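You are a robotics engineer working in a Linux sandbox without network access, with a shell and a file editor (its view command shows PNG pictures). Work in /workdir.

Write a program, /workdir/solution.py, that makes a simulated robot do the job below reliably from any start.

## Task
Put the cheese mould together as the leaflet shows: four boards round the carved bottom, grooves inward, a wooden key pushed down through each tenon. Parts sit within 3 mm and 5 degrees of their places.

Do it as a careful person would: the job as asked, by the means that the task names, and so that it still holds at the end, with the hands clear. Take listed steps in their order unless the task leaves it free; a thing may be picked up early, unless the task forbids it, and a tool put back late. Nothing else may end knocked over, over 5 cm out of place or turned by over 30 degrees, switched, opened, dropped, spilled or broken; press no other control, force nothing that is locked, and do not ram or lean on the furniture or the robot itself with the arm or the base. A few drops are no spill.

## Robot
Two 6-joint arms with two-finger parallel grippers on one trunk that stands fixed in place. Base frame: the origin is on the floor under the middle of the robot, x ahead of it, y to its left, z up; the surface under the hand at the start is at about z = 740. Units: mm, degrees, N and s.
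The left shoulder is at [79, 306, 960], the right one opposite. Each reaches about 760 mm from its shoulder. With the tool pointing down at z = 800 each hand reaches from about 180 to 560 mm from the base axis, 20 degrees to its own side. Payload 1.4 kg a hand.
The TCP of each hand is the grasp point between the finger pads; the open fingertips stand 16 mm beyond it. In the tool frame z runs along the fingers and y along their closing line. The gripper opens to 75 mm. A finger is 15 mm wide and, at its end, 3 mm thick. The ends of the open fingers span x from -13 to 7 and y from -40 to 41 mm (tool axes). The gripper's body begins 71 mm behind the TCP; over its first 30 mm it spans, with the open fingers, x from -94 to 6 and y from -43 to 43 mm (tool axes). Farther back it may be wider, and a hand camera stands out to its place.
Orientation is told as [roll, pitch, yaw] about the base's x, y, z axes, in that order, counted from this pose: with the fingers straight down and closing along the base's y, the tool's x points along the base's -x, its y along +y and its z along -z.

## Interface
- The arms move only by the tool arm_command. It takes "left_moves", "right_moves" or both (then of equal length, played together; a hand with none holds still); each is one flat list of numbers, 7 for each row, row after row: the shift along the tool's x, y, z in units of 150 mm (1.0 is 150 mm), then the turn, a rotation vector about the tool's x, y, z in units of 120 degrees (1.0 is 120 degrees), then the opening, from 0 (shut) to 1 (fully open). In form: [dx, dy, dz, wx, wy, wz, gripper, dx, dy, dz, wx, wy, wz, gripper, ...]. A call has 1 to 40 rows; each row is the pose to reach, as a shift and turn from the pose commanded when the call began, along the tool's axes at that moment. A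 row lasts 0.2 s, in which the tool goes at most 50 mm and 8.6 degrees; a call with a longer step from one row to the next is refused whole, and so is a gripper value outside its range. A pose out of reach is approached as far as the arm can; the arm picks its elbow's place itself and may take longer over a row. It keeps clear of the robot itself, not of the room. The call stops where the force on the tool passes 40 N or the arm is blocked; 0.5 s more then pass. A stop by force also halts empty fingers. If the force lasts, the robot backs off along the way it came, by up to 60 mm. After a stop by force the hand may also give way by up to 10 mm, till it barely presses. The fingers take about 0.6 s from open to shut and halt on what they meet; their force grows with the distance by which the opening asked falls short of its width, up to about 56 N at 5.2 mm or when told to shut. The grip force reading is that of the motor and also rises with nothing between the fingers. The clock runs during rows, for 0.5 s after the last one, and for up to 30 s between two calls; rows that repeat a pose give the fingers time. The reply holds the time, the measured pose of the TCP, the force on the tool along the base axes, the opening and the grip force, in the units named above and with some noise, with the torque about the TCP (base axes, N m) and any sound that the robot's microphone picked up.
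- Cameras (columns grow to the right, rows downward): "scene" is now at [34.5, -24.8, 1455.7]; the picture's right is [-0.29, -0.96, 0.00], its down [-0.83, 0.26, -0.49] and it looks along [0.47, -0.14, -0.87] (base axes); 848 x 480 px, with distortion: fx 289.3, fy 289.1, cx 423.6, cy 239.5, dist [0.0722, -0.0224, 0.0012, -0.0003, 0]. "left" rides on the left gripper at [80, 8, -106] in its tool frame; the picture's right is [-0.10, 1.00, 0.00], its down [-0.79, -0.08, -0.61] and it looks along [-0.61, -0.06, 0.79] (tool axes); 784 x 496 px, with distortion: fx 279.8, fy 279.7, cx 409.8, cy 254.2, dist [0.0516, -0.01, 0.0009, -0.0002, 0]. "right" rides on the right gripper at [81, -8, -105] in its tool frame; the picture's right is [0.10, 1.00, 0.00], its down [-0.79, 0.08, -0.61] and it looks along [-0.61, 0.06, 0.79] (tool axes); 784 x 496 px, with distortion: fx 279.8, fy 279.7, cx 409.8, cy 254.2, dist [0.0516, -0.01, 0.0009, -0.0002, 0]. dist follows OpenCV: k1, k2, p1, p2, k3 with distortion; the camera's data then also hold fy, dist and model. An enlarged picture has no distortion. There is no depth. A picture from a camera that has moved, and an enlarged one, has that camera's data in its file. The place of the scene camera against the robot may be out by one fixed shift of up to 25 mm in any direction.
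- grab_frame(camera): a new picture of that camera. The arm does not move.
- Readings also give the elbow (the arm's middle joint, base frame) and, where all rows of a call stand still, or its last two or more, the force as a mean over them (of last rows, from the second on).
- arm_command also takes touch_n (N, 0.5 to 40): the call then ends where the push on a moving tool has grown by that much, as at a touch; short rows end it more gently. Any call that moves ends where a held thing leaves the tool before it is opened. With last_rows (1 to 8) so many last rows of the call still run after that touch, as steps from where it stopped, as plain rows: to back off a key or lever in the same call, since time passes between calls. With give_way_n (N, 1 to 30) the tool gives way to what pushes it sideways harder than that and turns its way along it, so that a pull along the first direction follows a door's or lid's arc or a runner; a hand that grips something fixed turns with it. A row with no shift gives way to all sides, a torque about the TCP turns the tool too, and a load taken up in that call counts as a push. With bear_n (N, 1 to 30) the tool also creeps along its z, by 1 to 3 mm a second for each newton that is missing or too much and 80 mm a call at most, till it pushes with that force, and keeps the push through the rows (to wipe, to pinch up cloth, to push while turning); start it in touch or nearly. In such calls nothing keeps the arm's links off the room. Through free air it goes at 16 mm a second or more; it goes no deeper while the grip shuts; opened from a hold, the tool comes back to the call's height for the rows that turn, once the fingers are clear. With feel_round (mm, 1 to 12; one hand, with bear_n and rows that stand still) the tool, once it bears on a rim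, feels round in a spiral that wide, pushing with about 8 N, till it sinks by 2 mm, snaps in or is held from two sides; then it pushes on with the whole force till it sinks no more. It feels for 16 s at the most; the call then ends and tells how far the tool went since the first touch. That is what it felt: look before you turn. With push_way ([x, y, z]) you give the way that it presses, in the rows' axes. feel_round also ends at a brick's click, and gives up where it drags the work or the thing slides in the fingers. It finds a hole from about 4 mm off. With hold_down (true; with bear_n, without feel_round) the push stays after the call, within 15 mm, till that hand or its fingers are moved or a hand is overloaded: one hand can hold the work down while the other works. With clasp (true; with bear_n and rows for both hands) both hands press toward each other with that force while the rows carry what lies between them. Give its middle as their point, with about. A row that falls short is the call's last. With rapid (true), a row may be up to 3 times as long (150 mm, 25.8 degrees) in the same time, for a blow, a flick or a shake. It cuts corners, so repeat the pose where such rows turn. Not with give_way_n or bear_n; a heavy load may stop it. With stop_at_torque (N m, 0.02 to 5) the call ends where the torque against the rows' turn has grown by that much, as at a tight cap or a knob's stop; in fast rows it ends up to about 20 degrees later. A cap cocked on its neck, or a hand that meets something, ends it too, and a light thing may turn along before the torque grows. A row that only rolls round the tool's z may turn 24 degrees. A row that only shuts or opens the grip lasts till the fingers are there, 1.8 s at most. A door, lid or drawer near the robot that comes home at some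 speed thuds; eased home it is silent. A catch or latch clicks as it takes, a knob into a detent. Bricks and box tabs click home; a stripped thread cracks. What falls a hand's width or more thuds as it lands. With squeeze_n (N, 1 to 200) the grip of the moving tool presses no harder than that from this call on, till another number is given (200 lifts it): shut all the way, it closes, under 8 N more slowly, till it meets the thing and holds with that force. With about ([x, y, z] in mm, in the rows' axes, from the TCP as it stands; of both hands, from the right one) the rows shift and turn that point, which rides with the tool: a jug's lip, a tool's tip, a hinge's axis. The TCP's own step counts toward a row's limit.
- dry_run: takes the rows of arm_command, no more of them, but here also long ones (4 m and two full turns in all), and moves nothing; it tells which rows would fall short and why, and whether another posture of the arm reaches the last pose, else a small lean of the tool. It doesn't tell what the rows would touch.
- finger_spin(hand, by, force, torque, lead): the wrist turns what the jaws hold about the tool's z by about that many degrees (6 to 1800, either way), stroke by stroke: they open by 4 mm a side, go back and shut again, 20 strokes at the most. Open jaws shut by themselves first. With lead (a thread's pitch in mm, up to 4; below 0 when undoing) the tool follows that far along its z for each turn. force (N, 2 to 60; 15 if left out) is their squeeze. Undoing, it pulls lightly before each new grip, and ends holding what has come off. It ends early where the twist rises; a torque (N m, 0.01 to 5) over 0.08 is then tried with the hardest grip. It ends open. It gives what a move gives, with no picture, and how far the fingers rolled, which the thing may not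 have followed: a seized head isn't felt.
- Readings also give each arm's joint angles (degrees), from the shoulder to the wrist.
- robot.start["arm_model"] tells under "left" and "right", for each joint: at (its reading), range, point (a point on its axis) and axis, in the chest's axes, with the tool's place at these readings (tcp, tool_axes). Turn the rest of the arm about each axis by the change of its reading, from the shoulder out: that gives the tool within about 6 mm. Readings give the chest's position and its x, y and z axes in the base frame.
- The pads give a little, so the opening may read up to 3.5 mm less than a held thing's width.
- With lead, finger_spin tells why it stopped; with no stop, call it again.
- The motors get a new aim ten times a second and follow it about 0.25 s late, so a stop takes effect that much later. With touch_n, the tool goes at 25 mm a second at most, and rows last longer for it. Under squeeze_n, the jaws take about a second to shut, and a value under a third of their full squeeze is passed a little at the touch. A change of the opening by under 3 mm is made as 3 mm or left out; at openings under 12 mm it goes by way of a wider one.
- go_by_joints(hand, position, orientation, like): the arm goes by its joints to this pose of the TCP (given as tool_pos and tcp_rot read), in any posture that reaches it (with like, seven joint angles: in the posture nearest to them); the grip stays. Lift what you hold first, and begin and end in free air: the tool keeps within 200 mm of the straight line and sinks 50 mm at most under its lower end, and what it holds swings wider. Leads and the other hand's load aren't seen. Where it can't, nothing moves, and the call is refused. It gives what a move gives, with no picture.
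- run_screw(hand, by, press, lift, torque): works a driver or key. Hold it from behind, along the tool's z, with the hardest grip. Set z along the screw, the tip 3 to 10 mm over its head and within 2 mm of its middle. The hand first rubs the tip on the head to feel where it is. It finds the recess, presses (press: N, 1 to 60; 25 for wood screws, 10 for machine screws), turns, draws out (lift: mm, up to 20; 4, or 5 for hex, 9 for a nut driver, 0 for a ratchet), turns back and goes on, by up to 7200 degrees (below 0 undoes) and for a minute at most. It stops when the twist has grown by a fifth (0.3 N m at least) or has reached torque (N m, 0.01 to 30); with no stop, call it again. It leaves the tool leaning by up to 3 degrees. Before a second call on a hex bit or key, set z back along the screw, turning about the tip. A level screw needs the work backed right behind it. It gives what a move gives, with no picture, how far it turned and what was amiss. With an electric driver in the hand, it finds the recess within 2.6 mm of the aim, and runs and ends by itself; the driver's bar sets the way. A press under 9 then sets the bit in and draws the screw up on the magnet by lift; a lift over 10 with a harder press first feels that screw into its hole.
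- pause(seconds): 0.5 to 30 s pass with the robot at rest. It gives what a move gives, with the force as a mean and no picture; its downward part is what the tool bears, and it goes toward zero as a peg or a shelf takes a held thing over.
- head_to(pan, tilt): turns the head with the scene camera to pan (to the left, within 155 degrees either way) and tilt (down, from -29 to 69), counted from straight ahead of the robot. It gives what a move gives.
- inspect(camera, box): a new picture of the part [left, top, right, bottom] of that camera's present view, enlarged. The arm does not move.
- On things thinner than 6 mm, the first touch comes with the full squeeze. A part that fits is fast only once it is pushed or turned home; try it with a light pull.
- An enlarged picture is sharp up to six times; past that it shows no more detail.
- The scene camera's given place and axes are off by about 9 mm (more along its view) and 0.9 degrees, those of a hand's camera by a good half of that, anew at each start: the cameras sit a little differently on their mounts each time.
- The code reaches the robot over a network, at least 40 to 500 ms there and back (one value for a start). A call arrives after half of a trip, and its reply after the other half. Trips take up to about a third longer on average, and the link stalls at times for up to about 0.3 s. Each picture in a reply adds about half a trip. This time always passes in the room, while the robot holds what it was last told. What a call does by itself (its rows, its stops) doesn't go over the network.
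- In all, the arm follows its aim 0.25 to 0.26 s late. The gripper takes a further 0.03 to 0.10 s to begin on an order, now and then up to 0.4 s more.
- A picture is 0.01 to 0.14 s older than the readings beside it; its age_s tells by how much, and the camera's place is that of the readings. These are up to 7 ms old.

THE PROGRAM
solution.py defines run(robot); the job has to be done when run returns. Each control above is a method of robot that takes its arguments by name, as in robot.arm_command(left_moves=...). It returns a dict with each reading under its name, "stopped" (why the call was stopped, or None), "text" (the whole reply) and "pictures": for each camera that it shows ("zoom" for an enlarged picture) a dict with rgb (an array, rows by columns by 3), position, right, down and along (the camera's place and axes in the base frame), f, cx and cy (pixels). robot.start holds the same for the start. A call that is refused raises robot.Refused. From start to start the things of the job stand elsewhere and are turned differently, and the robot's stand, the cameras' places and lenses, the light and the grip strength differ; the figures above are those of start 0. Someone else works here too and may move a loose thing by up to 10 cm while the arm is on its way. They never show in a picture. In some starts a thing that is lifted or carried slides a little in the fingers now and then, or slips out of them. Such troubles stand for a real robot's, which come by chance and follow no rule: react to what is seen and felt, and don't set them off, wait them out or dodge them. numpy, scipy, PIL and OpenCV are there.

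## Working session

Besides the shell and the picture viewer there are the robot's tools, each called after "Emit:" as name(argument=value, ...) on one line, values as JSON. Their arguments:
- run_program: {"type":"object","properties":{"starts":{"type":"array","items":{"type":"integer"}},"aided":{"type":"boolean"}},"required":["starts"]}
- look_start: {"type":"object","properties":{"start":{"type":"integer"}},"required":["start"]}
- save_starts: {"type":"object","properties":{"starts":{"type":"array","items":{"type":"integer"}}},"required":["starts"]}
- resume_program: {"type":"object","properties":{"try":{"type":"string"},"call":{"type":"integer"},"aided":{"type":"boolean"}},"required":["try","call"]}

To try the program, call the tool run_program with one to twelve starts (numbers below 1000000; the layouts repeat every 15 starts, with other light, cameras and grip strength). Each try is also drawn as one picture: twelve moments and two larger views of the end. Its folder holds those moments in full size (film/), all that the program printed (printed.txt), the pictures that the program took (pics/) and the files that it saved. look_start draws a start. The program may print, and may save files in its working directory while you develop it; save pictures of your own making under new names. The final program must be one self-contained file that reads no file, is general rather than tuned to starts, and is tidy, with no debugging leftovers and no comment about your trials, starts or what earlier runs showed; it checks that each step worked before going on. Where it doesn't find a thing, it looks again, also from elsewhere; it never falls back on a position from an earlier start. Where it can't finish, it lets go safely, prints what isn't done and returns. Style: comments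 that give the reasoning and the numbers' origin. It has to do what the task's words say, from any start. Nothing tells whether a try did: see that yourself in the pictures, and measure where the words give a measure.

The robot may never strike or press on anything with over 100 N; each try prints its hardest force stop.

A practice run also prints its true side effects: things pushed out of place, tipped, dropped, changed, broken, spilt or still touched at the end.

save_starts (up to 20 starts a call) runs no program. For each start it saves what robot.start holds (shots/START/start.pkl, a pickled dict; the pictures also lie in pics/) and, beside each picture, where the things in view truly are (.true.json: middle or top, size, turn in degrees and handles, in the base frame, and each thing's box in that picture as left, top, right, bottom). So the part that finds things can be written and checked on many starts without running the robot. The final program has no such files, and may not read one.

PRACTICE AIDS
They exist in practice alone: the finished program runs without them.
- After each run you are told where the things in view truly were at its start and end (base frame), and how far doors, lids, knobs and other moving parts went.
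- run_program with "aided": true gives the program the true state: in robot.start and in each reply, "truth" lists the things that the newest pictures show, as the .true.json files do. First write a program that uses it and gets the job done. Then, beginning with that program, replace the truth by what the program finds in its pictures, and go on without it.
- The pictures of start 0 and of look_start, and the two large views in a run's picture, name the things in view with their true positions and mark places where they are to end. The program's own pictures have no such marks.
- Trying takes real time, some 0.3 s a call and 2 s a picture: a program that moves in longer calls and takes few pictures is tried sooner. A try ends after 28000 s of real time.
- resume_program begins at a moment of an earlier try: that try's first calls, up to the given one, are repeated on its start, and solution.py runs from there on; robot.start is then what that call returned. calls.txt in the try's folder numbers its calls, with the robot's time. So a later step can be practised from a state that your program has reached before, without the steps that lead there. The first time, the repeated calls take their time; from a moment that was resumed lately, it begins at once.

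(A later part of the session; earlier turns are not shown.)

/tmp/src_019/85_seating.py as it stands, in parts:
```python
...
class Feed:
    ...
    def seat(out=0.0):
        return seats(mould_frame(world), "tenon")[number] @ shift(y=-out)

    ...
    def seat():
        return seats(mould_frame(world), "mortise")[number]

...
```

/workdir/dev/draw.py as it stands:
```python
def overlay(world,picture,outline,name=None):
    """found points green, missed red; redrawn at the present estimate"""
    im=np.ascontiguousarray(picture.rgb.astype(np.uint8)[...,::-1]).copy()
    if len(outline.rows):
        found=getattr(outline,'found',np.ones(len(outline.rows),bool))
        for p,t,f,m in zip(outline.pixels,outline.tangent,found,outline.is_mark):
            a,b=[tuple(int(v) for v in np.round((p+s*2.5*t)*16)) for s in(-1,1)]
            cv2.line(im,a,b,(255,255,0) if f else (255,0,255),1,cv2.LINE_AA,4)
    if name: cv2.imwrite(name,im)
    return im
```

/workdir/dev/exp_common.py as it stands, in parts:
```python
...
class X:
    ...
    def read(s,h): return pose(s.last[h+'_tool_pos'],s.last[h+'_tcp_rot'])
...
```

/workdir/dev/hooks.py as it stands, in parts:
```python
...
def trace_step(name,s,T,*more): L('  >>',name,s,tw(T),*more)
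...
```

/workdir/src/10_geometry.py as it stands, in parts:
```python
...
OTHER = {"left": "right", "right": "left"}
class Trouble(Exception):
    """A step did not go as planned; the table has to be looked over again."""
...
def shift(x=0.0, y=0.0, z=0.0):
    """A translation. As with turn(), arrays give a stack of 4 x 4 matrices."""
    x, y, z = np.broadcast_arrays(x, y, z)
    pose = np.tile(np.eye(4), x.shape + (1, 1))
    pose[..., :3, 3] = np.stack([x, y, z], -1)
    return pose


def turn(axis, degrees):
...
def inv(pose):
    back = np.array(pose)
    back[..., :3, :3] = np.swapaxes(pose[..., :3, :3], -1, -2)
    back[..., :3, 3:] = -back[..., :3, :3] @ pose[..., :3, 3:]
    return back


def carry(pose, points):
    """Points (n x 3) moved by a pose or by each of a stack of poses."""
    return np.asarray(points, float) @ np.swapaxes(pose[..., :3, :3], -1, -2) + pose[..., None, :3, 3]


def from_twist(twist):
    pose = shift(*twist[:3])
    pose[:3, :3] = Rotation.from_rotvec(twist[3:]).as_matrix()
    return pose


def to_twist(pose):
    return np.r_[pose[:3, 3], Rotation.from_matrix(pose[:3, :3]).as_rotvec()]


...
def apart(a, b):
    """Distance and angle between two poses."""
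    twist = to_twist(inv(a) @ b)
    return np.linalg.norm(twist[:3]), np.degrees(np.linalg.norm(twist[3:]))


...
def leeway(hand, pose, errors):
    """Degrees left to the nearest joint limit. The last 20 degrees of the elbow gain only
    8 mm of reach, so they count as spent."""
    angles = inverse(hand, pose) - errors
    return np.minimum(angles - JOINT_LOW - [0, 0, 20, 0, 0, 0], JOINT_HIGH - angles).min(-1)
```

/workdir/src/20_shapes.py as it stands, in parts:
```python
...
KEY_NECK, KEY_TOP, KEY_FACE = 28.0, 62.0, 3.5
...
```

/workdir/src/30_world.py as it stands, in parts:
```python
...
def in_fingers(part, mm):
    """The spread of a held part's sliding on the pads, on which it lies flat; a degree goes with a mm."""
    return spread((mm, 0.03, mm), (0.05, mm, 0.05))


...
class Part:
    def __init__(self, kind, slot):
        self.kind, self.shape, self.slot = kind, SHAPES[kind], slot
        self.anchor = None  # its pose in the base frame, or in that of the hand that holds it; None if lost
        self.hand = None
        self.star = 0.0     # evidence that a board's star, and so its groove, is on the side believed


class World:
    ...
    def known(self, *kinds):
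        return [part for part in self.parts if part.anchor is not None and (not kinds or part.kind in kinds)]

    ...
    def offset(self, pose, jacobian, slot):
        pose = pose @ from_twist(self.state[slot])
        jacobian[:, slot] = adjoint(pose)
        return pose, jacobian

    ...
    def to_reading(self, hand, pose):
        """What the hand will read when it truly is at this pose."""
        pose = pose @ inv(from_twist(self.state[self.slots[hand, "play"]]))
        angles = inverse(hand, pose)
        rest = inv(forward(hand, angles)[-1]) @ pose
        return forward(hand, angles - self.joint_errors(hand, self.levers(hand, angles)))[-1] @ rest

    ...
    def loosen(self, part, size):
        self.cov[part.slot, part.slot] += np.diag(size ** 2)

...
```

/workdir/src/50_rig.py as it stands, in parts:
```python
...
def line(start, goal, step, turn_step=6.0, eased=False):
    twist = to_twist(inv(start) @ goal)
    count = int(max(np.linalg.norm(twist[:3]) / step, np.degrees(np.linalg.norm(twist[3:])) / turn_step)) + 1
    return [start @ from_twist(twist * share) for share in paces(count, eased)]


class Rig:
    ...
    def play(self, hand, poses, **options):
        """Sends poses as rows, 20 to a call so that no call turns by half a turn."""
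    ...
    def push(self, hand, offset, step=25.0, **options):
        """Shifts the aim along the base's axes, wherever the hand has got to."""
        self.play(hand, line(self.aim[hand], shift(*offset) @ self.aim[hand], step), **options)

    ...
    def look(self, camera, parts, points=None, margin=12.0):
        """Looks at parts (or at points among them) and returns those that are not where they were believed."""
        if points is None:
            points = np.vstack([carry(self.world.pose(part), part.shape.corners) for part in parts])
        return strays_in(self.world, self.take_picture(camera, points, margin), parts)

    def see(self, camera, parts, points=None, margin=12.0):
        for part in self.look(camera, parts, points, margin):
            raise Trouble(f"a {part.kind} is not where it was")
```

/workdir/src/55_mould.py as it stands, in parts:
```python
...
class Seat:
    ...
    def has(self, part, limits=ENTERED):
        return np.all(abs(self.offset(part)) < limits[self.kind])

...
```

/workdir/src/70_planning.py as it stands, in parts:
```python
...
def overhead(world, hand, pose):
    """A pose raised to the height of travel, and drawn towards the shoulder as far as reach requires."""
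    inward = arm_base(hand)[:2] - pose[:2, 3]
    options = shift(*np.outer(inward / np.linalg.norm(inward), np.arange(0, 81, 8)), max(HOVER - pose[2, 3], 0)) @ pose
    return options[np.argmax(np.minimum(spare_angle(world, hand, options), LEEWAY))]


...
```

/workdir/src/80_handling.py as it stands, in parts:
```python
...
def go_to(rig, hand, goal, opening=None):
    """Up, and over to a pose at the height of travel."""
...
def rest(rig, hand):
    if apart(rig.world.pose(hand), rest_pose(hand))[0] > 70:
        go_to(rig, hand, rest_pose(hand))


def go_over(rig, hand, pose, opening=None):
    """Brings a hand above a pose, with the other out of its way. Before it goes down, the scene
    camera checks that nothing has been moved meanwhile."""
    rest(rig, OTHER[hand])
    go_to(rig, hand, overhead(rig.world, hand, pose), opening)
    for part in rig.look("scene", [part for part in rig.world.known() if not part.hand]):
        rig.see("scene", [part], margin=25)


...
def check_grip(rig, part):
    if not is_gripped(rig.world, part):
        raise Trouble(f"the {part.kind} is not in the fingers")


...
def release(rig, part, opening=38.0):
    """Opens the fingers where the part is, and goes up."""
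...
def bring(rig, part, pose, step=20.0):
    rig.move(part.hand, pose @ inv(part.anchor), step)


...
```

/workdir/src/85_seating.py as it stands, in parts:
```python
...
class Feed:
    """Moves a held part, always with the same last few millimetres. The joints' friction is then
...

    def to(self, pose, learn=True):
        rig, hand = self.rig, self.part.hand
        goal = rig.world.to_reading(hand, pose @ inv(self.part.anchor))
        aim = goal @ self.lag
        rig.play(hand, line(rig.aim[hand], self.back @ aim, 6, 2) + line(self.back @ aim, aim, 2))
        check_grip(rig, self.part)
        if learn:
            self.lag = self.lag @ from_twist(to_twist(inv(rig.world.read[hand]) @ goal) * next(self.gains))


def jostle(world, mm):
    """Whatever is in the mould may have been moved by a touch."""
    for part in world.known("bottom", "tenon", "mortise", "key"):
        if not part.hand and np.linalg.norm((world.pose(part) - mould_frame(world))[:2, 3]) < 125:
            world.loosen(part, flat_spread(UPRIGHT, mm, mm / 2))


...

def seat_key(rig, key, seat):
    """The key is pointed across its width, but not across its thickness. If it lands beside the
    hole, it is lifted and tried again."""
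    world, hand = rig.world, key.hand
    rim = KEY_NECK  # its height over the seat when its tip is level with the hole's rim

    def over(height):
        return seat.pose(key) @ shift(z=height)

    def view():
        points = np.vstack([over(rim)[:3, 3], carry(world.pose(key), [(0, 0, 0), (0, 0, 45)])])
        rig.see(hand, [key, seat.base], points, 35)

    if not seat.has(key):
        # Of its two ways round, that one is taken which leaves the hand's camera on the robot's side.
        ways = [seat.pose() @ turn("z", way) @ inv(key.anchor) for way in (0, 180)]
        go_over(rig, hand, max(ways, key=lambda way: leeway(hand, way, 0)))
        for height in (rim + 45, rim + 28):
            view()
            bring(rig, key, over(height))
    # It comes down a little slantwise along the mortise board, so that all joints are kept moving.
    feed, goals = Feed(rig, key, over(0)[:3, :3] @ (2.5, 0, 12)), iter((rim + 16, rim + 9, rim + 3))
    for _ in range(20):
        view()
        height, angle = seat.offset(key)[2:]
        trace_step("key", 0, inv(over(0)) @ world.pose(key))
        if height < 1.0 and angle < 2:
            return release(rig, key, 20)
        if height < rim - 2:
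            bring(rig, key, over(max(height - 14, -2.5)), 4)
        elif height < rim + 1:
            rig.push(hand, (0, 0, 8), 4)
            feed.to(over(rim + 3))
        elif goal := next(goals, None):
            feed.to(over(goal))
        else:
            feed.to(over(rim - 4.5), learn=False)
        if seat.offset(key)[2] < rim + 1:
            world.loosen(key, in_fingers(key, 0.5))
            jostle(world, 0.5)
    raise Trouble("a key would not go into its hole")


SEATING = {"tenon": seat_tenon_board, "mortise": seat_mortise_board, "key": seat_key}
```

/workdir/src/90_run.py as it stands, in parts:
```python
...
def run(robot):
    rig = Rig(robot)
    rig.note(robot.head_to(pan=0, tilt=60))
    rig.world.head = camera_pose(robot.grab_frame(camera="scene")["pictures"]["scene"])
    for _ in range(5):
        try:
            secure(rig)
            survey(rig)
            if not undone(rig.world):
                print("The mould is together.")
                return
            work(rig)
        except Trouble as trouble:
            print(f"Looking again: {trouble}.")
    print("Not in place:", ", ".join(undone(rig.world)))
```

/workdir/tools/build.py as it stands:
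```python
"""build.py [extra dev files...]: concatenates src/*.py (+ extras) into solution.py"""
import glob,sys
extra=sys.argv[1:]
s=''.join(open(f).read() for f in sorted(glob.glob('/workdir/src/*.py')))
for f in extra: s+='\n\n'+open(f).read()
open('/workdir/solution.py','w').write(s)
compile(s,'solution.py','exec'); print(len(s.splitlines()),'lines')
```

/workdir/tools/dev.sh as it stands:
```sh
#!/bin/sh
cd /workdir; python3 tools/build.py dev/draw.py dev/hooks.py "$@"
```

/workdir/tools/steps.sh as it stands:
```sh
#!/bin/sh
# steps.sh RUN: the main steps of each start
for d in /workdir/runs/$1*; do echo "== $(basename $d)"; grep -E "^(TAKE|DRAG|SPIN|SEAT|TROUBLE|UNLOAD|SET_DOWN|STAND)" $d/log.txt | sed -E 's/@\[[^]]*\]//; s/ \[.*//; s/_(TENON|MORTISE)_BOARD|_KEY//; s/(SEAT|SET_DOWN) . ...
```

```bash
cd /workdir; python3 - <<'E'
def sub(f,a,b,n=1):
    s=open(f).read(); assert s.count(a)>=1,(f,a); open(f,'w').write(s.replace(a,b) if n==0 else s.replace(a,b,n))
f='src/85_seating.py'
sub(f,'''    def to(self, pose, learn=True):
        rig, hand = self.rig, self.part.hand
        goal = rig.world.to_reading(hand, pose @ inv(self.part.anchor))
        aim = goal @ self.lag
        rig.play(hand, line(rig.aim[hand], self.back @ aim, 6, 2) + line(self.back @ aim, aim, 2))
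        check_grip(rig, self.part)
        if learn:
            self.lag = self.lag @ from_twist(to_twist(inv(rig.world.read[hand]) @ goal) * next(self.gains))
''','''    def to(self, pose, leeway=np.inf):
        """A move that ends too high by more than the leeway was held up, and teaches nothing."""
        rig, hand = self.rig, self.part.hand
        goal = rig.world.to_reading(hand, pose @ inv(self.part.anchor))
        aim = goal @ self.lag
        rig.play(hand, line(rig.aim[hand], self.back @ aim, 6, 2) + line(self.back @ aim, aim, 2))
        check_grip(rig, self.part)
        if (rig.world.read[hand] - goal)[2, 3] < leeway:
            self.lag = self.lag @ from_twist(to_twist(inv(rig.world.read[hand]) @ goal) * next(self.gains))
'''.replace('leeway','slack'))
s=open(f).read()
a=s.index('def seat_key('); b=s.index('SEATING = {')
s=s[:a]+'''def seat_key(rig, key, seat):
    """The key is pointed across its width, but not across its thickness, and it passes the mortise
    board with a millimetre to spare. Where its tip or its head catches, it is lifted and tried again."""
    world, hand = rig.world, key.hand
    rim = KEY_NECK  # its height over the seat when its tip is level with the hole's rim
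    outward = world.pose(seat.base)[:3, 0] * np.sign(seat.place[0, 3])
    # Heights one after another, how far it keeps off the mortise board, and by how much it may stay too high.
    steps = [(rim + 16, 1.0, np.inf), (rim + 5, 1.0, 4.5), (rim + 2.5, 0, 4.5), (rim - 4.5, 0, 2.5), (16, 1.2, 7), (-2.5, 1.2, 7)]

    def over(height, shy=0.0):
        return shift(*shy * outward) @ seat.pose(key) @ shift(z=height)

    def view():
        points = np.vstack([over(rim)[:3, 3], carry(world.pose(key), [(0, 0, 0), (0, 0, 45)])])
        rig.see(hand, [key, seat.base], points, 35)

    step, catches = 4 * (seat.has(key) and seat.offset(key)[2] < rim - 3), 0
    if not step:
        # Of its two ways round, that one is taken which leaves the hand's camera on the robot's side.
        ways = [seat.pose() @ turn("z", way) @ inv(key.anchor) for way in (0, 180)]
        go_over(rig, hand, max(ways, key=lambda way: leeway(hand, way, 0)))
        for height in (rim + 45, rim + 28):
            view()
            bring(rig, key, over(height, 1.0))
    view()
    # It comes down a little slantwise along the mortise board, so that all joints are kept moving.
    feed = Feed(rig, key, over(0)[:3, :3] @ (2.5, 0, 10))
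    for _ in range(24):
        goal, shy, slack = steps[step]
        pose = over(goal, shy * min(1 + catches / 2, 2.5))
        if step < 4:
            feed.to(pose, slack if goal > rim else -np.inf)
        else:
            bring(rig, key, pose, 4)
        if step:
            world.loosen(key, in_fingers(key, 0.5))
            jostle(world, 0.5)
        view()
        height, angle = seat.offset(key)[2:]
        trace_step("key", step, inv(over(0)) @ world.pose(key), "out %.1f" % ((world.pose(key) - over(0))[:3, 3] @ outward))
        if height < 1.0 and angle < 2:
            return release(rig, key, 20)
        pressed = (world.read[hand] - rig.aim[hand])[2, 3]  # some 2.5 mm go to a newton
        if height < goal + slack and pressed < 30:
            step = min(step + 1, len(steps) - 1)
        else:
            rig.push(hand, (0, 0, pressed + 7), 4)
            step, catches = step - 1, catches + 1
    raise Trouble("a key would not go into its hole")


'''+s[b:]
open(f,'w').write(s)
sub('src/80_handling.py','''    camera checks that nothing has been moved meanwhile."""
    rest(rig, OTHER[hand])
    go_to(rig, hand, overhead(rig.world, hand, pose), opening)
    for part in rig.look("scene", [part for part in rig.world.known() if not part.hand]):
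        rig.see("scene", [part], margin=25)
''','''    camera checks that nothing has been moved meanwhile. The arm itself may be what spoils that
    view, so a part is not doubted twice at one place."""
    world = rig.world
    rest(rig, OTHER[hand])
    go_to(rig, hand, overhead(world, hand, pose), opening)
    for part in rig.look("scene", [part for part in world.known("bottom", "tenon", "mortise") if not part.hand]):
        if apart(part.doubted, world.pose(part))[0] > 5:
            part.doubted = world.pose(part)
            rig.see("scene", [part], margin=25)
''')
sub('src/30_world.py','''is on the side believed
''','''is on the side believed
        self.doubted = np.eye(4)  # where a passing look last missed it
''')
sub('src/90_run.py','for _ in range(5):','for _ in range(12):')
E
grep -n "def push" -A4 src/50_rig.py; sh tools/dev.sh
```

```text
126:    def push(self, hand, offset, step=25.0, **options):
127-        """Shifts the aim along the base's axes, wherever the hand has got to."""
128-        self.play(hand, line(self.aim[hand], shift(*offset) @ self.aim[hand], step), **options)
129-
130-    def grip(self, hand, opening, **options):
2001 lines
```

```bash
cd /workdir; cat > tools/sub.py <<'E'
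def sub(f,a,b,n=1):
    f='/workdir/src/'+[x for x in __import__('os').listdir('/workdir/src') if x.startswith(str(f))][0]
    s=open(f).read(); assert s.count(a)>=1,(f,a); open(f,'w').write(s.replace(a,b) if n==0 else s.replace(a,b,n))
E
python3 - <<'E'
exec(open('/workdir/tools/sub.py').read())
sub(80,'''        if apart(part.doubted, world.pose(part))[0] > 5:
            part.doubted = world.pose(part)
            rig.see("scene", [part], margin=25)
''','''        if apart(part.doubted, world.pose(part))[0] > 5 and rig.look("scene", [part], margin=25):
            part.doubted = world.pose(part)
            raise Trouble(f"a {part.kind} seems to have been moved")
''')
sub(85,'''        if step:
            world.loosen(key''','''        if goal < rim or seat.offset(key)[2] > goal + slack:
            world.loosen(key''')
sub(85,'step, catches = step - 1, catches + 1','step, catches = max(step - 1, 0), catches + 1')
sub(50,'''    def push(self, hand, offset, step=25.0, **options):''','''    def push(self, hand, offset, step=25.0):''')
sub(50,'''shift(*offset) @ self.aim[hand], step), **options)''','''shift(*offset) @ self.aim[hand], step))''')
E
sh tools/dev.sh
```

```text
2001 lines
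```

Emit:
run_program(starts=[73,74,77,79,80,87,86,85,84,75,76,82])

```text
start 73: the program ran to its end; ended at 647 s after 544 calls; force stops 0; side effects: none; picture: runs/023_start73/film.png
truly, at the start (base frame, mm): carved mould bottom middle [521.0, 104.0, 751.0], turned -52.0 degrees; tenon board middle [496.0, 368.0, 772.0], turned 7.0 degrees; mortise board middle [380.0, 566.0, 772.0], turned -144.0 degrees; tenon board middle [305.0, 56.0, 772.0], turned 177.0 degrees; mortise board middle [595.0, -102.0, 772.0], turned 117.0 degrees; wooden key middle [452.0, 445.0, 773.0], turned -90.0 degrees; wooden key middle [512.0, 445.0, 773.0], turned -90.0 degrees; wooden key middle [452.0, -145.0, 773.0], turned -90.0 degrees; wooden key middle [512.0, -145.0, 773.0], turned -90.0 degrees
truly, at the end (base frame, mm): carved mould bottom middle [365.0, 34.0, 751.0], turned -3.0 degrees; tenon board middle [297.0, 39.0, 772.0], turned -94.0 degrees; mortise board middle [369.0, 102.0, 772.0], turned 176.0 degrees; tenon board middle [431.0, 30.0, 772.0], turned 86.0 degrees; mortise board middle [360.0, -33.0, 772.0], turned -4.0 degrees; wooden key middle [437.0, 111.0, 794.0], turned 176.0 degrees; wooden key middle [303.0, 120.0, 794.0], turned 176.0 degrees; wooden key middle [426.0, -51.0, 794.0], turned 176.0 degrees; wooden key middle [292.0, -42.0, 794.0], turned 176.0 degrees
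in seat_mortise_board pic 94: Looking again: the left arm stopped: stopped in row 6 (left hand): the held thing left the tool; the commanded pose is now the measured one.
The mould is together.
real 1175 s, 262 pictures

start 74: the program ran to its end; ended at 637 s after 573 calls; force stops 0; side effects: none; picture: runs/023_start74/film.png
truly, at the start (base frame, mm): carved mould bottom middle [604.0, 188.0, 751.0], turned 21.0 degrees; tenon board middle [312.0, 114.0, 772.0], turned -13.0 degrees; mortise board middle [383.0, 484.0, 772.0], turned 11.0 degrees; tenon board middle [434.0, -35.0, 772.0], turned 160.0 degrees; mortise board middle [559.0, -123.0, 772.0], turned 4.0 degrees; wooden key middle [452.0, 395.0, 773.0], turned -90.0 degrees; wooden key middle [512.0, 395.0, 773.0], turned -90.0 degrees; wooden key middle [452.0, -195.0, 773.0], turned -90.0 degrees; wooden key middle [512.0, -195.0, 773.0], turned -90.0 degrees
truly, at the end (base frame, mm): carved mould bottom middle [353.0, 6.0, 751.0], turned 4.0 degrees; tenon board middle [286.0, 1.0, 772.0], turned -86.0 degrees; mortise board middle [348.0, 74.0, 772.0], turned -176.0 degrees; tenon board middle [420.0, 9.0, 772.0], turned 94.0 degrees; mortise board middle [357.0, -62.0, 772.0], turned 4.0 degrees; wooden key middle [414.0, 91.0, 794.0], turned -176.0 degrees; wooden key middle [280.0, 82.0, 794.0], turned -177.0 degrees; wooden key middle [425.0, -72.0, 794.0], turned -176.0 degrees; wooden key middle [290.0, -80.0, 794.0], turned -176.0 degrees
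in drag pic 61: Looking again: a bottom is not where it was.
The mould is together.
real 1157 s, 272 pictures

start 77: the program ran to its end; ended at 537 s after 470 calls; force stops 0; side effects: none; picture: runs/023_start77/film.png
truly, at the start (base frame, mm): carved mould bottom middle [444.0, -95.0, 751.0], turned 167.0 degrees; tenon board middle [604.0, -27.0, 772.0], turned -57.0 degrees; mortise board middle [424.0, 125.0, 772.0], turned -156.0 degrees; tenon board middle [610.0, -410.0, 772.0], turned 54.0 degrees; mortise board middle [496.0, -236.0, 772.0], turned 8.0 degrees; wooden key middle [502.0, 295.0, 773.0], turned -90.0 degrees; wooden key middle [562.0, 295.0, 773.0], turned -90.0 degrees; wooden key middle [502.0, -295.0, 773.0], turned -90.0 degrees; wooden key middle [562.0, -295.0, 773.0], turned -90.0 degrees
truly, at the end (base frame, mm): carved mould bottom middle [370.0, -21.0, 751.0], turned 177.0 degrees; tenon board middle [436.0, -24.0, 772.0], turned 87.0 degrees; mortise board middle [373.0, 47.0, 772.0], turned 177.0 degrees; tenon board middle [303.0, -18.0, 772.0], turned -93.0 degrees; mortise board middle [367.0, -88.0, 772.0], turned -3.0 degrees; wooden key middle [440.0, 58.0, 794.0], turned 177.0 degrees; wooden key middle [306.0, 64.0, 794.0], turned 177.0 degrees; wooden key middle [432.0, -105.0, 794.0], turned 177.0 degrees; wooden key middle [299.0, -99.0, 794.0], turned 178.0 degrees
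The mould is together.
real 986 s, 219 pictures

start 79: the program ran to its end; ended at 1509 s after 1333 calls; force stops 0; side effects: mould key3 is still touched; picture: runs/023_start79/film.png
truly, at the start (base frame, mm): carved mould bottom middle [479.0, -79.0, 751.0], turned -67.0 degrees; tenon board middle [518.0, 94.0, 772.0], turned 28.0 degrees; mortise board middle [581.0, 298.0, 772.0], turned 143.0 degrees; tenon board middle [560.0, -222.0, 772.0], turned -163.0 degrees; mortise board middle [464.0, -342.0, 772.0], turned -4.0 degrees; wooden key middle [502.0, 195.0, 773.0], turned -90.0 degrees; wooden key middle [562.0, 195.0, 773.0], turned -90.0 degrees; wooden key middle [502.0, -395.0, 773.0], turned -90.0 degrees; wooden key middle [562.0, -395.0, 773.0], turned -90.0 degrees
truly, at the end (base frame, mm): carved mould bottom middle [368.0, 18.0, 751.0], turned -88.0 degrees; tenon board middle [435.0, 30.0, 772.0], turned 93.0 degrees; mortise board middle [364.0, 92.0, 772.0], turned -174.0 degrees; tenon board middle [301.0, 17.0, 772.0], turned -87.0 degrees; mortise board middle [371.0, -49.0, 772.0], turned 3.0 degrees; wooden key middle [430.0, 111.0, 794.0], turned -176.0 degrees; wooden key middle [297.0, 99.0, 794.0], turned -178.0 degrees; wooden key middle [439.0, -53.0, 843.0], turned 2.0 degrees; leaflet middle [888.0, -11.0, 873.0], turned -93.0 degrees
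in seat_key pic 197: Looking again: a key would not go into its hole.
in seat_key pic 260: Looking again: a key would not go into its hole.
in seat_key pic 298: Looking again: a key would not go into its hole.
in seat_key pic 336: Looking again: a key would not go into its hole.
in seat_key pic 374: Looking again: a key would not go into its hole.
in seat_key pic 412: Looking again: a key would not go into its hole.
in seat_key pic 450: Looking again: a key would not go into its hole.
in seat_key pic 488: Looking again: a key would not go into its hole.
in seat_key pic 526: Looking again: a key would not go into its hole.
in seat_key pic 564: Looking again: a key would not go into its hole.
in seat_key pic 602: Looking again: a key would not go into its hole.
in seat_key pic 640: Looking again: a key would not go into its hole.
Not in place: 1 of the tenon boards, 1 of the mortise boards, 2 of the keys
real 2989 s, 640 pictures

start 80: the program ran to its end; ended at 709 s after 532 calls; force stops 0; side effects: none; picture: runs/023_start80/film.png
truly, at the start (base frame, mm): carved mould bottom middle [468.0, -47.0, 751.0], turned 16.0 degrees; tenon board middle [594.0, 119.0, 772.0], turned -19.0 degrees; mortise board middle [374.0, 128.0, 772.0], turned -175.0 degrees; tenon board middle [335.0, 64.0, 772.0], turned -175.0 degrees; mortise board middle [668.0, -200.0, 772.0], turned 94.0 degrees; wooden key middle [452.0, 245.0, 773.0], turned -90.0 degrees; wooden key middle [512.0, 245.0, 773.0], turned -90.0 degrees; wooden key middle [452.0, -345.0, 773.0], turned -90.0 degrees; wooden key middle [512.0, -345.0, 773.0], turned -90.0 degrees
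truly, at the end (base frame, mm): carved mould bottom middle [376.0, 4.0, 751.0], turned 4.0 degrees; tenon board middle [443.0, 9.0, 772.0], turned 94.0 degrees; mortise board middle [372.0, 72.0, 772.0], turned -176.0 degrees; tenon board middle [309.0, 0.0, 772.0], turned -86.0 degrees; mortise board middle [380.0, -63.0, 772.0], turned 4.0 degrees; wooden key middle [438.0, 90.0, 794.0], turned -176.0 degrees; wooden key middle [304.0, 81.0, 794.0], turned -177.0 degrees; wooden key middle [448.0, -73.0, 794.0], turned -176.0 degrees; wooden key middle [314.0, -81.0, 794.0], turned -176.0 degrees
The mould is together.
real 1219 s, 252 pictures

start 87: the program ran to its end; ended at 649 s after 565 calls; force stops 0; side effects: none; picture: runs/023_start87/film.png
truly, at the start (base frame, mm): carved mould bottom middle [645.0, -39.0, 751.0], turned 97.0 degrees; tenon board middle [515.0, 264.0, 772.0], turned 6.0 degrees; mortise board middle [320.0, 291.0, 772.0], turned 76.0 degrees; tenon board middle [558.0, -314.0, 772.0], turned -11.0 degrees; mortise board middle [323.0, 59.0, 772.0], turned -166.0 degrees; wooden key middle [502.0, 395.0, 773.0], turned -90.0 degrees; wooden key middle [502.0, -195.0, 773.0], turned -90.0 degrees; wooden key middle [562.0, -195.0, 773.0], turned -90.0 degrees
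truly, at the end (base frame, mm): carved mould bottom middle [371.0, 0.0, 751.0], turned 91.0 degrees; tenon board middle [304.0, -1.0, 772.0], turned -90.0 degrees; mortise board middle [371.0, 68.0, 772.0], turned -179.0 degrees; tenon board middle [438.0, 2.0, 772.0], turned 90.0 degrees; mortise board middle [371.0, -67.0, 772.0], turned 1.0 degrees; wooden key middle [438.0, 83.0, 794.0], turned 180.0 degrees; wooden key middle [303.0, 80.0, 794.0], turned 1.0 degrees; wooden key middle [438.0, -79.0, 794.0], turned -180.0 degrees; wooden key middle [304.0, -82.0, 794.0], turned 0.0 degrees
in drag pic 39: Looking again: a bottom is not where it was.
in seat_tenon_board pic 73: Looking again: the left arm stopped: stopped in row 4 (left hand): the held thing left the tool; the commanded pose is now the measured one.
in seat_tenon_board pic 102: Looking again: a tenon board would not go over the bottom's edge.
The mould is together.
real 1185 s, 280 pictures

start 86: the program ran to its end; ended at 598 s after 528 calls; force stops 0; side effects: none; picture: runs/023_start86/film.png
truly, at the start (base frame, mm): carved mould bottom middle [362.0, 152.0, 751.0], turned -48.0 degrees; tenon board middle [574.0, 236.0, 772.0], turned 127.0 degrees; mortise board middle [540.0, 512.0, 772.0], turned -3.0 degrees; tenon board middle [405.0, 7.0, 772.0], turned 160.0 degrees; mortise board middle [585.0, -122.0, 772.0], turned 70.0 degrees; wooden key middle [452.0, 445.0, 773.0], turned -90.0 degrees; wooden key middle [512.0, 445.0, 773.0], turned -90.0 degrees; wooden key middle [452.0, -145.0, 773.0], turned -90.0 degrees; wooden key middle [512.0, -145.0, 773.0], turned -90.0 degrees
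truly, at the end (base frame, mm): carved mould bottom middle [348.0, 42.0, 751.0], turned -88.0 degrees; tenon board middle [416.0, 43.0, 772.0], turned 93.0 degrees; mortise board middle [345.0, 109.0, 772.0], turned -178.0 degrees; tenon board middle [281.0, 39.0, 772.0], turned -87.0 degrees; mortise board middle [352.0, -26.0, 772.0], turned 2.0 degrees; wooden key middle [411.0, 125.0, 794.0], turned -177.0 degrees; wooden key middle [277.0, 120.0, 794.0], turned -177.0 degrees; wooden key middle [420.0, -38.0, 794.0], turned -177.0 degrees; wooden key middle [285.0, -43.0, 794.0], turned -177.0 degrees
The mould is together.
real 1085 s, 246 pictures

start 85: the program ran to its end; ended at 632 s after 537 calls; force stops 0; side effects: none; picture: runs/023_start85/film.png
truly, at the start (base frame, mm): carved mould bottom middle [396.0, 53.0, 751.0], turned 32.0 degrees; tenon board middle [596.0, 188.0, 772.0], turned -170.0 degrees; mortise board middle [353.0, 318.0, 772.0], turned 76.0 degrees; tenon board middle [607.0, 47.0, 772.0], turned -5.0 degrees; mortise board middle [488.0, -211.0, 772.0], turned -165.0 degrees; wooden key middle [502.0, 295.0, 773.0], turned -90.0 degrees; wooden key middle [562.0, 295.0, 773.0], turned -90.0 degrees; wooden key middle [502.0, -295.0, 773.0], turned -90.0 degrees; wooden key middle [562.0, -295.0, 773.0], turned -90.0 degrees
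truly, at the end (base frame, mm): carved mould bottom middle [349.0, 0.0, 751.0], turned 2.0 degrees; tenon board middle [416.0, 3.0, 772.0], turned 91.0 degrees; mortise board middle [347.0, 68.0, 772.0], turned -178.0 degrees; tenon board middle [282.0, -1.0, 772.0], turned -88.0 degrees; mortise board middle [351.0, -66.0, 772.0], turned 2.0 degrees; wooden key middle [413.0, 84.0, 794.0], turned -178.0 degrees; wooden key middle [279.0, 80.0, 794.0], turned -179.0 degrees; wooden key middle [418.0, -79.0, 794.0], turned -179.0 degrees; wooden key middle [284.0, -83.0, 794.0], turned -178.0 degrees
in set_down pic 128: Looking again: the right arm stopped: stopped in row 4 (right hand): the held thing left the tool; the commanded pose is now the measured one.
The mould is together.
real 1112 s, 253 pictures

start 84: the program ran to its end; ended at 828 s after 539 calls; force stops 0; side effects: none; picture: runs/023_start84/film.png
truly, at the start (base frame, mm): carved mould bottom middle [482.0, -24.0, 751.0], turned -68.0 degrees; tenon board middle [343.0, 264.0, 772.0], turned 73.0 degrees; mortise board middle [507.0, 148.0, 772.0], turned -8.0 degrees; tenon board middle [501.0, -315.0, 772.0], turned 162.0 degrees; mortise board middle [651.0, -72.0, 772.0], turned 90.0 degrees; wooden key middle [502.0, 345.0, 773.0], turned -90.0 degrees; wooden key middle [562.0, 345.0, 773.0], turned -90.0 degrees; wooden key middle [502.0, -245.0, 773.0], turned -90.0 degrees; wooden key middle [562.0, -245.0, 773.0], turned -90.0 degrees
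truly, at the end (base frame, mm): carved mould bottom middle [370.0, -13.0, 751.0], turned -88.0 degrees; tenon board middle [437.0, -10.0, 772.0], turned 91.0 degrees; mortise board middle [369.0, 55.0, 772.0], turned -178.0 degrees; tenon board middle [302.0, -15.0, 772.0], turned -89.0 degrees; mortise board middle [371.0, -80.0, 772.0], turned 2.0 degrees; wooden key middle [435.0, 71.0, 794.0], turned -179.0 degrees; wooden key middle [301.0, 67.0, 794.0], turned -180.0 degrees; wooden key middle [438.0, -92.0, 794.0], turned -179.0 degrees; wooden key middle [303.0, -96.0, 794.0], turned -179.0 degrees
in take pic 125: Looking again: the right arm stopped: row 11 (row 11: joint 4 at its end (1 is at the shoulder); short by 2.0 mm and 3.0 degrees).
The mould is together.
real 1313 s, 250 pictures

start 75: the program ran to its end; ended at 666 s after 489 calls; force stops 0; side effects: none; picture: runs/023_start75/film.png
truly, at the start (base frame, mm): carved mould bottom middle [509.0, -181.0, 751.0], turned -113.0 degrees; tenon board middle [634.0, 181.0, 772.0], turned -130.0 degrees; mortise board middle [302.0, 206.0, 772.0], turned 133.0 degrees; tenon board middle [319.0, -359.0, 772.0], turned 143.0 degrees; mortise board middle [615.0, -516.0, 772.0], turned -99.0 degrees; wooden key middle [452.0, 145.0, 773.0], turned -90.0 degrees; wooden key middle [512.0, 145.0, 773.0], turned -90.0 degrees; wooden key middle [452.0, -445.0, 773.0], turned -90.0 degrees; wooden key middle [512.0, -445.0, 773.0], turned -90.0 degrees
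truly, at the end (base frame, mm): carved mould bottom middle [347.0, -54.0, 751.0], turned -92.0 degrees; tenon board middle [414.0, -55.0, 772.0], turned 88.0 degrees; mortise board middle [350.0, 14.0, 772.0], turned 178.0 degrees; tenon board middle [280.0, -51.0, 772.0], turned -92.0 degrees; mortise board middle [345.0, -121.0, 772.0], turned -2.0 degrees; wooden key middle [417.0, 27.0, 794.0], turned 178.0 degrees; wooden key middle [283.0, 31.0, 794.0], turned 178.0 degrees; wooden key middle [412.0, -136.0, 794.0], turned 178.0 degrees; wooden key middle [278.0, -132.0, 794.0], turned 178.0 degrees
The mould is together.
real 1141 s, 238 pictures

start 76: the program ran to its end; ended at 825 s after 578 calls; force stops 0; side effects: none; picture: runs/023_start76/film.png
truly, at the start (base frame, mm): carved mould bottom middle [488.0, -62.0, 751.0], turned 164.0 degrees; tenon board middle [315.0, 146.0, 772.0], turned 106.0 degrees; mortise board middle [573.0, 249.0, 772.0], turned 26.0 degrees; tenon board middle [446.0, -340.0, 772.0], turned -10.0 degrees; mortise board middle [627.0, 46.0, 772.0], turned -102.0 degrees; wooden key middle [502.0, 345.0, 773.0], turned -90.0 degrees; wooden key middle [562.0, 345.0, 773.0], turned -90.0 degrees; wooden key middle [502.0, -245.0, 773.0], turned -90.0 degrees; wooden key middle [562.0, -245.0, 773.0], turned -90.0 degrees
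truly, at the end (base frame, mm): carved mould bottom middle [351.0, 18.0, 751.0], turned -179.0 degrees; tenon board middle [284.0, 16.0, 772.0], turned -89.0 degrees; mortise board middle [353.0, -50.0, 772.0], turned 1.0 degrees; tenon board middle [419.0, 19.0, 772.0], turned 91.0 degrees; mortise board middle [350.0, 84.0, 772.0], turned -179.0 degrees; wooden key middle [282.0, 97.0, 794.0], turned -178.0 degrees; wooden key middle [417.0, 100.0, 794.0], turned 1.0 degrees; wooden key middle [421.0, -63.0, 794.0], turned -179.0 degrees; wooden key middle [285.0, -66.0, 794.0], turned -179.0 degrees
The mould is together.
real 1340 s, 259 pictures

start 82: the program ran to its end; ended at 689 s after 502 calls; force stops 0; side effects: none; picture: runs/023_start82/film.png
truly, at the start (base frame, mm): carved mould bottom middle [355.0, -2.0, 751.0], turned -45.0 degrees; tenon board middle [565.0, 137.0, 772.0], turned 110.0 degrees; mortise board middle [323.0, 199.0, 772.0], turned 49.0 degrees; tenon board middle [519.0, -90.0, 772.0], turned -123.0 degrees; mortise board middle [644.0, -300.0, 772.0], turned -70.0 degrees; wooden key middle [452.0, 295.0, 773.0], turned -90.0 degrees; wooden key middle [512.0, 295.0, 773.0], turned -90.0 degrees; wooden key middle [452.0, -295.0, 773.0], turned -90.0 degrees; wooden key middle [512.0, -295.0, 773.0], turned -90.0 degrees
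truly, at the end (base frame, mm): carved mould bottom middle [354.0, 25.0, 751.0], turned -4.0 degrees; tenon board middle [421.0, 20.0, 772.0], turned 87.0 degrees; mortise board middle [357.0, 93.0, 772.0], turned 175.0 degrees; tenon board middle [287.0, 31.0, 772.0], turned -93.0 degrees; mortise board middle [350.0, -42.0, 772.0], turned -5.0 degrees; wooden key middle [425.0, 101.0, 794.0], turned 177.0 degrees; wooden key middle [291.0, 113.0, 794.0], turned 177.0 degrees; wooden key middle [416.0, -62.0, 794.0], turned 178.0 degrees; wooden key middle [282.0, -50.0, 794.0], turned 176.0 degrees
The mould is together.
real 1181 s, 236 pictures
```

```bash
cd /workdir; sh tools/steps.sh 023 | cut -c1-420; for s in 73 87 85; do echo == $s; grep -B14 -A10 "held thing left" runs/023_start$s/log.txt | grep -v "^TROUBLE" | head -24 | cut -c1-150; done
```

```text
== 023_start73
t2 L c0.2;SET_DOWN;DRAG;SPIN;SPIN;SPIN;DRAG;t1 L c0.2;SEAT;t2 L c0.2;SEAT;m3 L c0.9;SEAT;TROUBLE the L arm stopped: stopped in row 6 (left hand): the held thin;m3 L c0.9;SEAT;m4 R c3.3;SEAT;k7 L c0.0;SEAT;k8 L c0.0;SEAT;k9 R c0.0;SEAT;k10 R c0.0;SEAT;
== 023_start74
t1 R c0.2;SET_DOWN;t2 L c0.2;SET_DOWN;m3 R c1.9;SET_DOWN;DRAG;TROUBLE a bottom is not where it was in drag;DRAG;DRAG;t2 L c0.2;SEAT;t1 R c1.2;SEAT;m3 R c0.9;SEAT;m4 L c0.0;SET_DOWN;m4 L c0.9;SEAT;k7 L c0.0;SEAT;k8 L c0.0;SEAT;k9 R c0.0;SEAT;k10 R c0.0;SEAT;
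== 023_start75
DRAG;SPIN;SPIN;t1 R c0.2;SEAT;t2 L c3.8;SET_DOWN;t2 R c1.8;SEAT;m3 L c0.9;SEAT;m4 R c6.3;SEAT;k7 R c0.0;SEAT;k8 R c0.0;SEAT;k10 L c0.0;SEAT;k9 L c1.2;SEAT;
== 023_start76
t1 L c0.2;SET_DOWN;DRAG;SPIN;SPIN;DRAG;t1 L c0.2;SEAT;t2 R c0.2;SEAT;m3 L c2.9;SET_DOWN;m3 R c1.5;SEAT;m4 R c6.1;SET_DOWN;m4 L c1.5;SEAT;k8 L c0.0;SEAT;k9 R c0.0;SEAT;k10 R c0.0;SEAT;k7 L c1.0;SEAT;
== 023_start77
m3 L c0.0;SET_DOWN;DRAG;SPIN;t1 R c0.8;SEAT;t2 R c6.6;SEAT;m3 L c0.9;SEAT;m4 R c0.9;SEAT;k7 L c0.0;SEAT;k8 L c0.0;SEAT;k9 R c0.0;SEAT;k10 R c0.0;SEAT;
== 023_start79
t1 L c0.8;SET_DOWN;DRAG;SPIN;SPIN;t1 L c0.2;SEAT;t2 R c1.2;SEAT;m4 R c0.9;SEAT;m3 L c1.9;SEAT;k7 L c0.0;SEAT;TROUBLE a k would not go into its hole in seat_key;k8 L c0.0;SEAT;k9 R c0.0;SEAT;TROUBLE a k would not go into its hole in seat_key;UNLOAD k9;SEAT;TROUBLE a k would not go into its hole in seat_key;UNLOAD k9;SEAT;TROUBLE a k would not go into its hole in seat_key;UNLOAD k9;SEAT;TROUBLE a k would not go into it
== 023_start80
t2 L c0.2;SET_DOWN;m3 L c0.0;SET_DOWN;DRAG;SPIN;DRAG;t2 L c0.2;SEAT;t1 L c2.2;SET_DOWN;t1 L c1.2;SEAT;m3 L c0.9;SEAT;m4 R c6.3;SEAT;k7 L c0.0;SEAT;k8 L c0.0;SEAT;k9 R c0.0;SEAT;k10 R c0.0;SEAT;
== 023_start82
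m3 R c2.0;SET_DOWN;SPIN;SPIN;SPIN;DRAG;t1 L c1.2;SEAT;t2 R c1.2;SEAT;m3 L c3.3;SEAT;m4 R c6.3;SEAT;k7 R c0.0;SEAT;k8 R c0.0;SEAT;k9 L c0.0;SEAT;k10 L c0.0;SEAT;
== 023_start84
m4 L c0.0;SET_DOWN;DRAG;SPIN;SPIN;t2 R c0.2;SEAT;t1 L c1.2;SEAT;m4 L c0.9;SEAT;m3 R c5.3;SET_DOWN;m3 R c1.5;TROUBLE the R arm stopped: row 11 (row 11: joint 4 at its end (1 is at;m3 R c1.5;SEAT;k7 L c0.0;SEAT;k8 L c0.0;SEAT;k9 R c0.0;SEAT;k10 R c0.0;SEAT;
== 023_start85
DRAG;SPIN;SPIN;DRAG;t1 L c3.6;SEAT;t2 L c3.2;SET_DOWN;t2 L c0.2;SEAT;m3 L c0.9;SEAT;m4 R c0.0;SET_DOWN;TROUBLE the R arm stopped: stopped in row 4 (right hand): the held thi;m4 R c0.9;SEAT;k7 L c0.0;SEAT;k8 L c0.0;SEAT;k9 R c0.0;SEAT;k10 R c1.0;SEAT;
== 023_start86
t1 L c0.2;SET_DOWN;DRAG;SPIN;SPIN;SPIN;t1 L c0.8;SEAT;t2 L c1.2;SEAT;m3 R c3.4;SEAT;m4 L c1.6;SET_DOWN;m4 L c0.9;SEAT;k7 L c0.0;SEAT;k8 L c0.0;SEAT;k9 R c0.0;SEAT;k10 R c0.0;SEAT;
== 023_start87
m4 R c0.0;SET_DOWN;DRAG;TROUBLE a bottom is not where it was in drag;DRAG;DRAG;SPIN;t1 L c0.2;SEAT;TROUBLE the L arm stopped: stopped in row 4 (left hand): the held thin;t1 L c0.2;SEAT;TROUBLE a t board would not go over the bottom's edge in seat_tenon_bo;t2 R c1.2;SEAT;m3 L c0.9;SEAT;m4 R c0.9;SEAT;k7 L c0.0;SEAT;k8 L c0.0;SEAT;k9 R c0.0;SEAT;k10 R c0.0;SEAT;
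== 73
  mv left 5 t258 [348.3 555.8 786.6] lag [-0.2 1.7 3.5] F [0.1 0.5 0.6] w 38.4  
  pic 90 left m3:0.90 h5:0.93 k7:0.89 k8:0.71
  mv left 2 t260 [348.3 555.6 786.8] lag [-0.1 1.4 3.7] F [-1.9 -1.0 1.1] w 17.5  
LIFT mortise3@[369.3 571.1 740.0]
  mv left 4 t261 [345.2 553.0 821.4] lag [-3.2 -1.4 -6.6] F [-0.6 -1.1 -2.2] w 17.5  
  pic 91 left m3:0.94 h5:0.92 k7:0.90 k8:0.87
SEAT_MORTISE_BOARD mortise3@[365.9 567.3 775.1] [365.4 104.9 740.0]
  mv left 4 t263 [346.8 553.4 904.5] lag [-1.8 -1.2 -7.0] F [-1.9 -1.6 -3.5] w 17.5  
  mv left 19 t267 [339.8 171.7 901.8] lag [-1.1 1.3 -3.2] F [2.1 -0.8 -0.8] w 17.5  
  pic 92 scene b0:0.97 t1:0.95 t2:0.89 m3:0.91 m4:0.94 h6:0.91 k9:0.88 k10:0.88
  mv right 24 t274 [356.6 -96.4 905.8] lag [0.1 -1.5 0.8] F [-1.7 -1.2 -0.3] w 74.6  
  pic 93 right b0:0.89 t1:0.80 t2:0.80
  pic 94 left b0:0.86 t1:0.78 t2:0.89 m3:0.95 m4:0.83 h5:0.82 h6:0.90 k9:0.84 k10:0.82
  mv left 7 t277 [341.1 170.6 838.1] lag [-0.2 1.7 -1.1] F [3.0 -1.5 -1.4] w 0.0  
CHECKPOINT 213
SECURE
  mv left 2 t278 [341.0 169.3 837.7] lag [-0.3 0.4 -1.5] F [0.3 1.2 -0.5] w 0.0  
  mv left 3 t279 [340.6 169.6 903.9] lag [-0.9 0.8 -2.3] F [-2.6 1.6 -2.2] w 0.0  
SURVEY
  mv left 20 t284 [190.8 541.2 964.4] lag [0.8 1.2 -0.6] F [1.4 0.4 0.6] w 0.0  
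  mv right 24 t290 [189.6 -541.5 964.9] lag [-0.6 -1.0 -0.1] F [0.7 0.2 -1.0] w 74.6  
  pic 95 scene b0:0.99 t1:0.98 t2:0.96
  pic 96 scene b0:0.99 t1:0.98
  pic 97 scene b0:0.98 t2:0.97 m4:0.86
== 87
  pic 70 left t1:0.96 h5:0.96 k7:0.87 k8:0.87
  mv left 7 t186 [499.9 272.4 832.8] lag [-1.1 -0.8 1.2] F [-5.3 -0.3 -0.7] w 37.9  
  mv left 4 t187 [504.3 270.4 836.0] lag [-1.0 0.5 -1.0] F [-0.3 0.4 0.2] w 37.9  
  pic 71 left t1:0.96 h5:0.95 k7:0.87 k8:0.88
  mv left 4 t189 [502.4 270.2 823.0] lag [0.6 0.4 3.1] F [0.3 -0.4 -0.3] w 37.9  
  mv left 5 t190 [502.4 270.6 786.1] lag [0.9 0.4 3.5] F [0.5 -0.1 1.7] w 37.9  
  pic 72 left t1:0.96 h5:0.95 k7:0.86 k8:0.90
  mv left 2 t192 [502.1 270.4 785.5] lag [0.5 0.3 2.3] F [-3.9 0.3 0.5] w 17.4  
LIFT tenon1@[507.0 271.1 740.0]
  mv left 4 t193 [500.2 271.1 820.5] lag [-1.6 0.8 -7.4] F [-4.5 0.5 -1.6] w 17.4  
  pic 73 left t1:0.96 h5:0.96 k7:0.90 k8:0.88
SEAT_TENON_BOARD tenon1@[504.5 271.4 774.1] [293.1 5.7 740.0]
  mv left 1 t194 [500.6 270.3 826.3] lag [-1.4 0.5 -7.1] F [-0.1 0.2 -1.5] w 17.4  
  mv left 4 t197 [495.2 271.6 891.6] lag [0.0 -0.1 0.3] F [-2.6 0.7 -1.3] w 0.0  
CHECKPOINT 148
SECURE
  mv left 2 t198 [495.3 271.6 891.7] lag [0.1 -0.1 0.4] F [-2.4 0.6 -1.1] w 0.0  
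  mv left 1 t199 [496.0 271.8 906.5] lag [0.7 -0.0 1.9] F [-10.0 0.5 -2.0] w 0.0  
SURVEY
  mv left 21 t204 [190.8 541.8 964.5] lag [0.8 1.7 -0.5] F [1.9 1.6 0.4] w 0.0  
  pic 74 scene b0:0.99
  pic 75 scene t2:0.95 h6:0.94 k9:0.93 k10:0.91
  pic 76 scene m3:0.95
  pic 77 scene m4:0.95
== 85
  mv right 5 t328 [496.2 -205.8 786.4] lag [2.2 1.1 4.0] F [-0.2 0.7 0.8] w 38.0  
  pic 125 right t1:0.89 m4:0.70 h6:0.96 k9:0.95 k10:0.71
  mv right 2 t330 [496.7 -206.2 786.1] lag [2.0 1.2 4.0] F [-0.1 -0.5 1.2] w 17.6  
LIFT mortise4@[494.8 -206.8 740.0]
  mv right 4 t331 [492.3 -206.7 820.3] lag [-1.9 0.4 -6.7] F [1.1 0.8 -2.8] w 17.6  
  pic 126 right b0:0.70 t1:0.88 m4:0.70 h6:0.95 k9:0.88 k10:0.90
SET_DOWN mortise4@[490.8 -208.1 773.1]
  mv right 1 t332 [493.1 -207.6 825.4] lag [-1.7 -0.3 -8.0] F [3.0 0.0 -2.3] w 17.6  
  mv right 4 t334 [477.5 -210.1 905.7] lag [-1.0 0.4 -7.8] F [5.2 1.1 -2.2] w 17.6  
  mv right 8 t336 [431.8 -220.3 925.0] lag [0.3 -0.4 -5.2] F [2.2 1.5 -0.9] w 17.6  
  mv right 22 t342 [514.0 -129.7 900.8] lag [-1.2 -2.1 -4.3] F [-2.5 -1.4 -1.0] w 17.6  
  pic 127 scene b0:0.98 t1:0.96 t2:0.94 m3:0.93
  pic 128 right b0:0.70 t1:0.97 t2:0.92 m4:0.70
  mv right 7 t344 [525.6 -124.2 864.1] lag [-0.4 -1.0 -1.6] F [-1.7 0.0 -0.5] w 0.0  
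CHECKPOINT 282
SECURE
  mv right 2 t345 [525.7 -124.2 864.1] lag [-0.3 -1.0 -1.6] F [-0.7 -0.8 0.9] w 0.0  
  mv right 2 t346 [517.8 -125.6 901.9] lag [-0.8 0.1 -4.6] F [-10.6 -2.4 -2.7] w 0.0  
SURVEY
  mv right 27 t353 [191.0 -540.1 963.9] lag [1.3 -0.0 -1.1] F [0.9 -1.0 0.4] w 0.0  
  pic 129 scene b0:0.98 t1:0.93 t2:0.97 m3:0.90
  pic 130 scene b0:0.98 t1:0.96 m3:0.83
  pic 131 scene b0:0.98 t2:0.97 m3:0.92
  pic 132 scene b0:0.98 t1:0.95 t2:0.95 m3:0.92 h5:0.90
```

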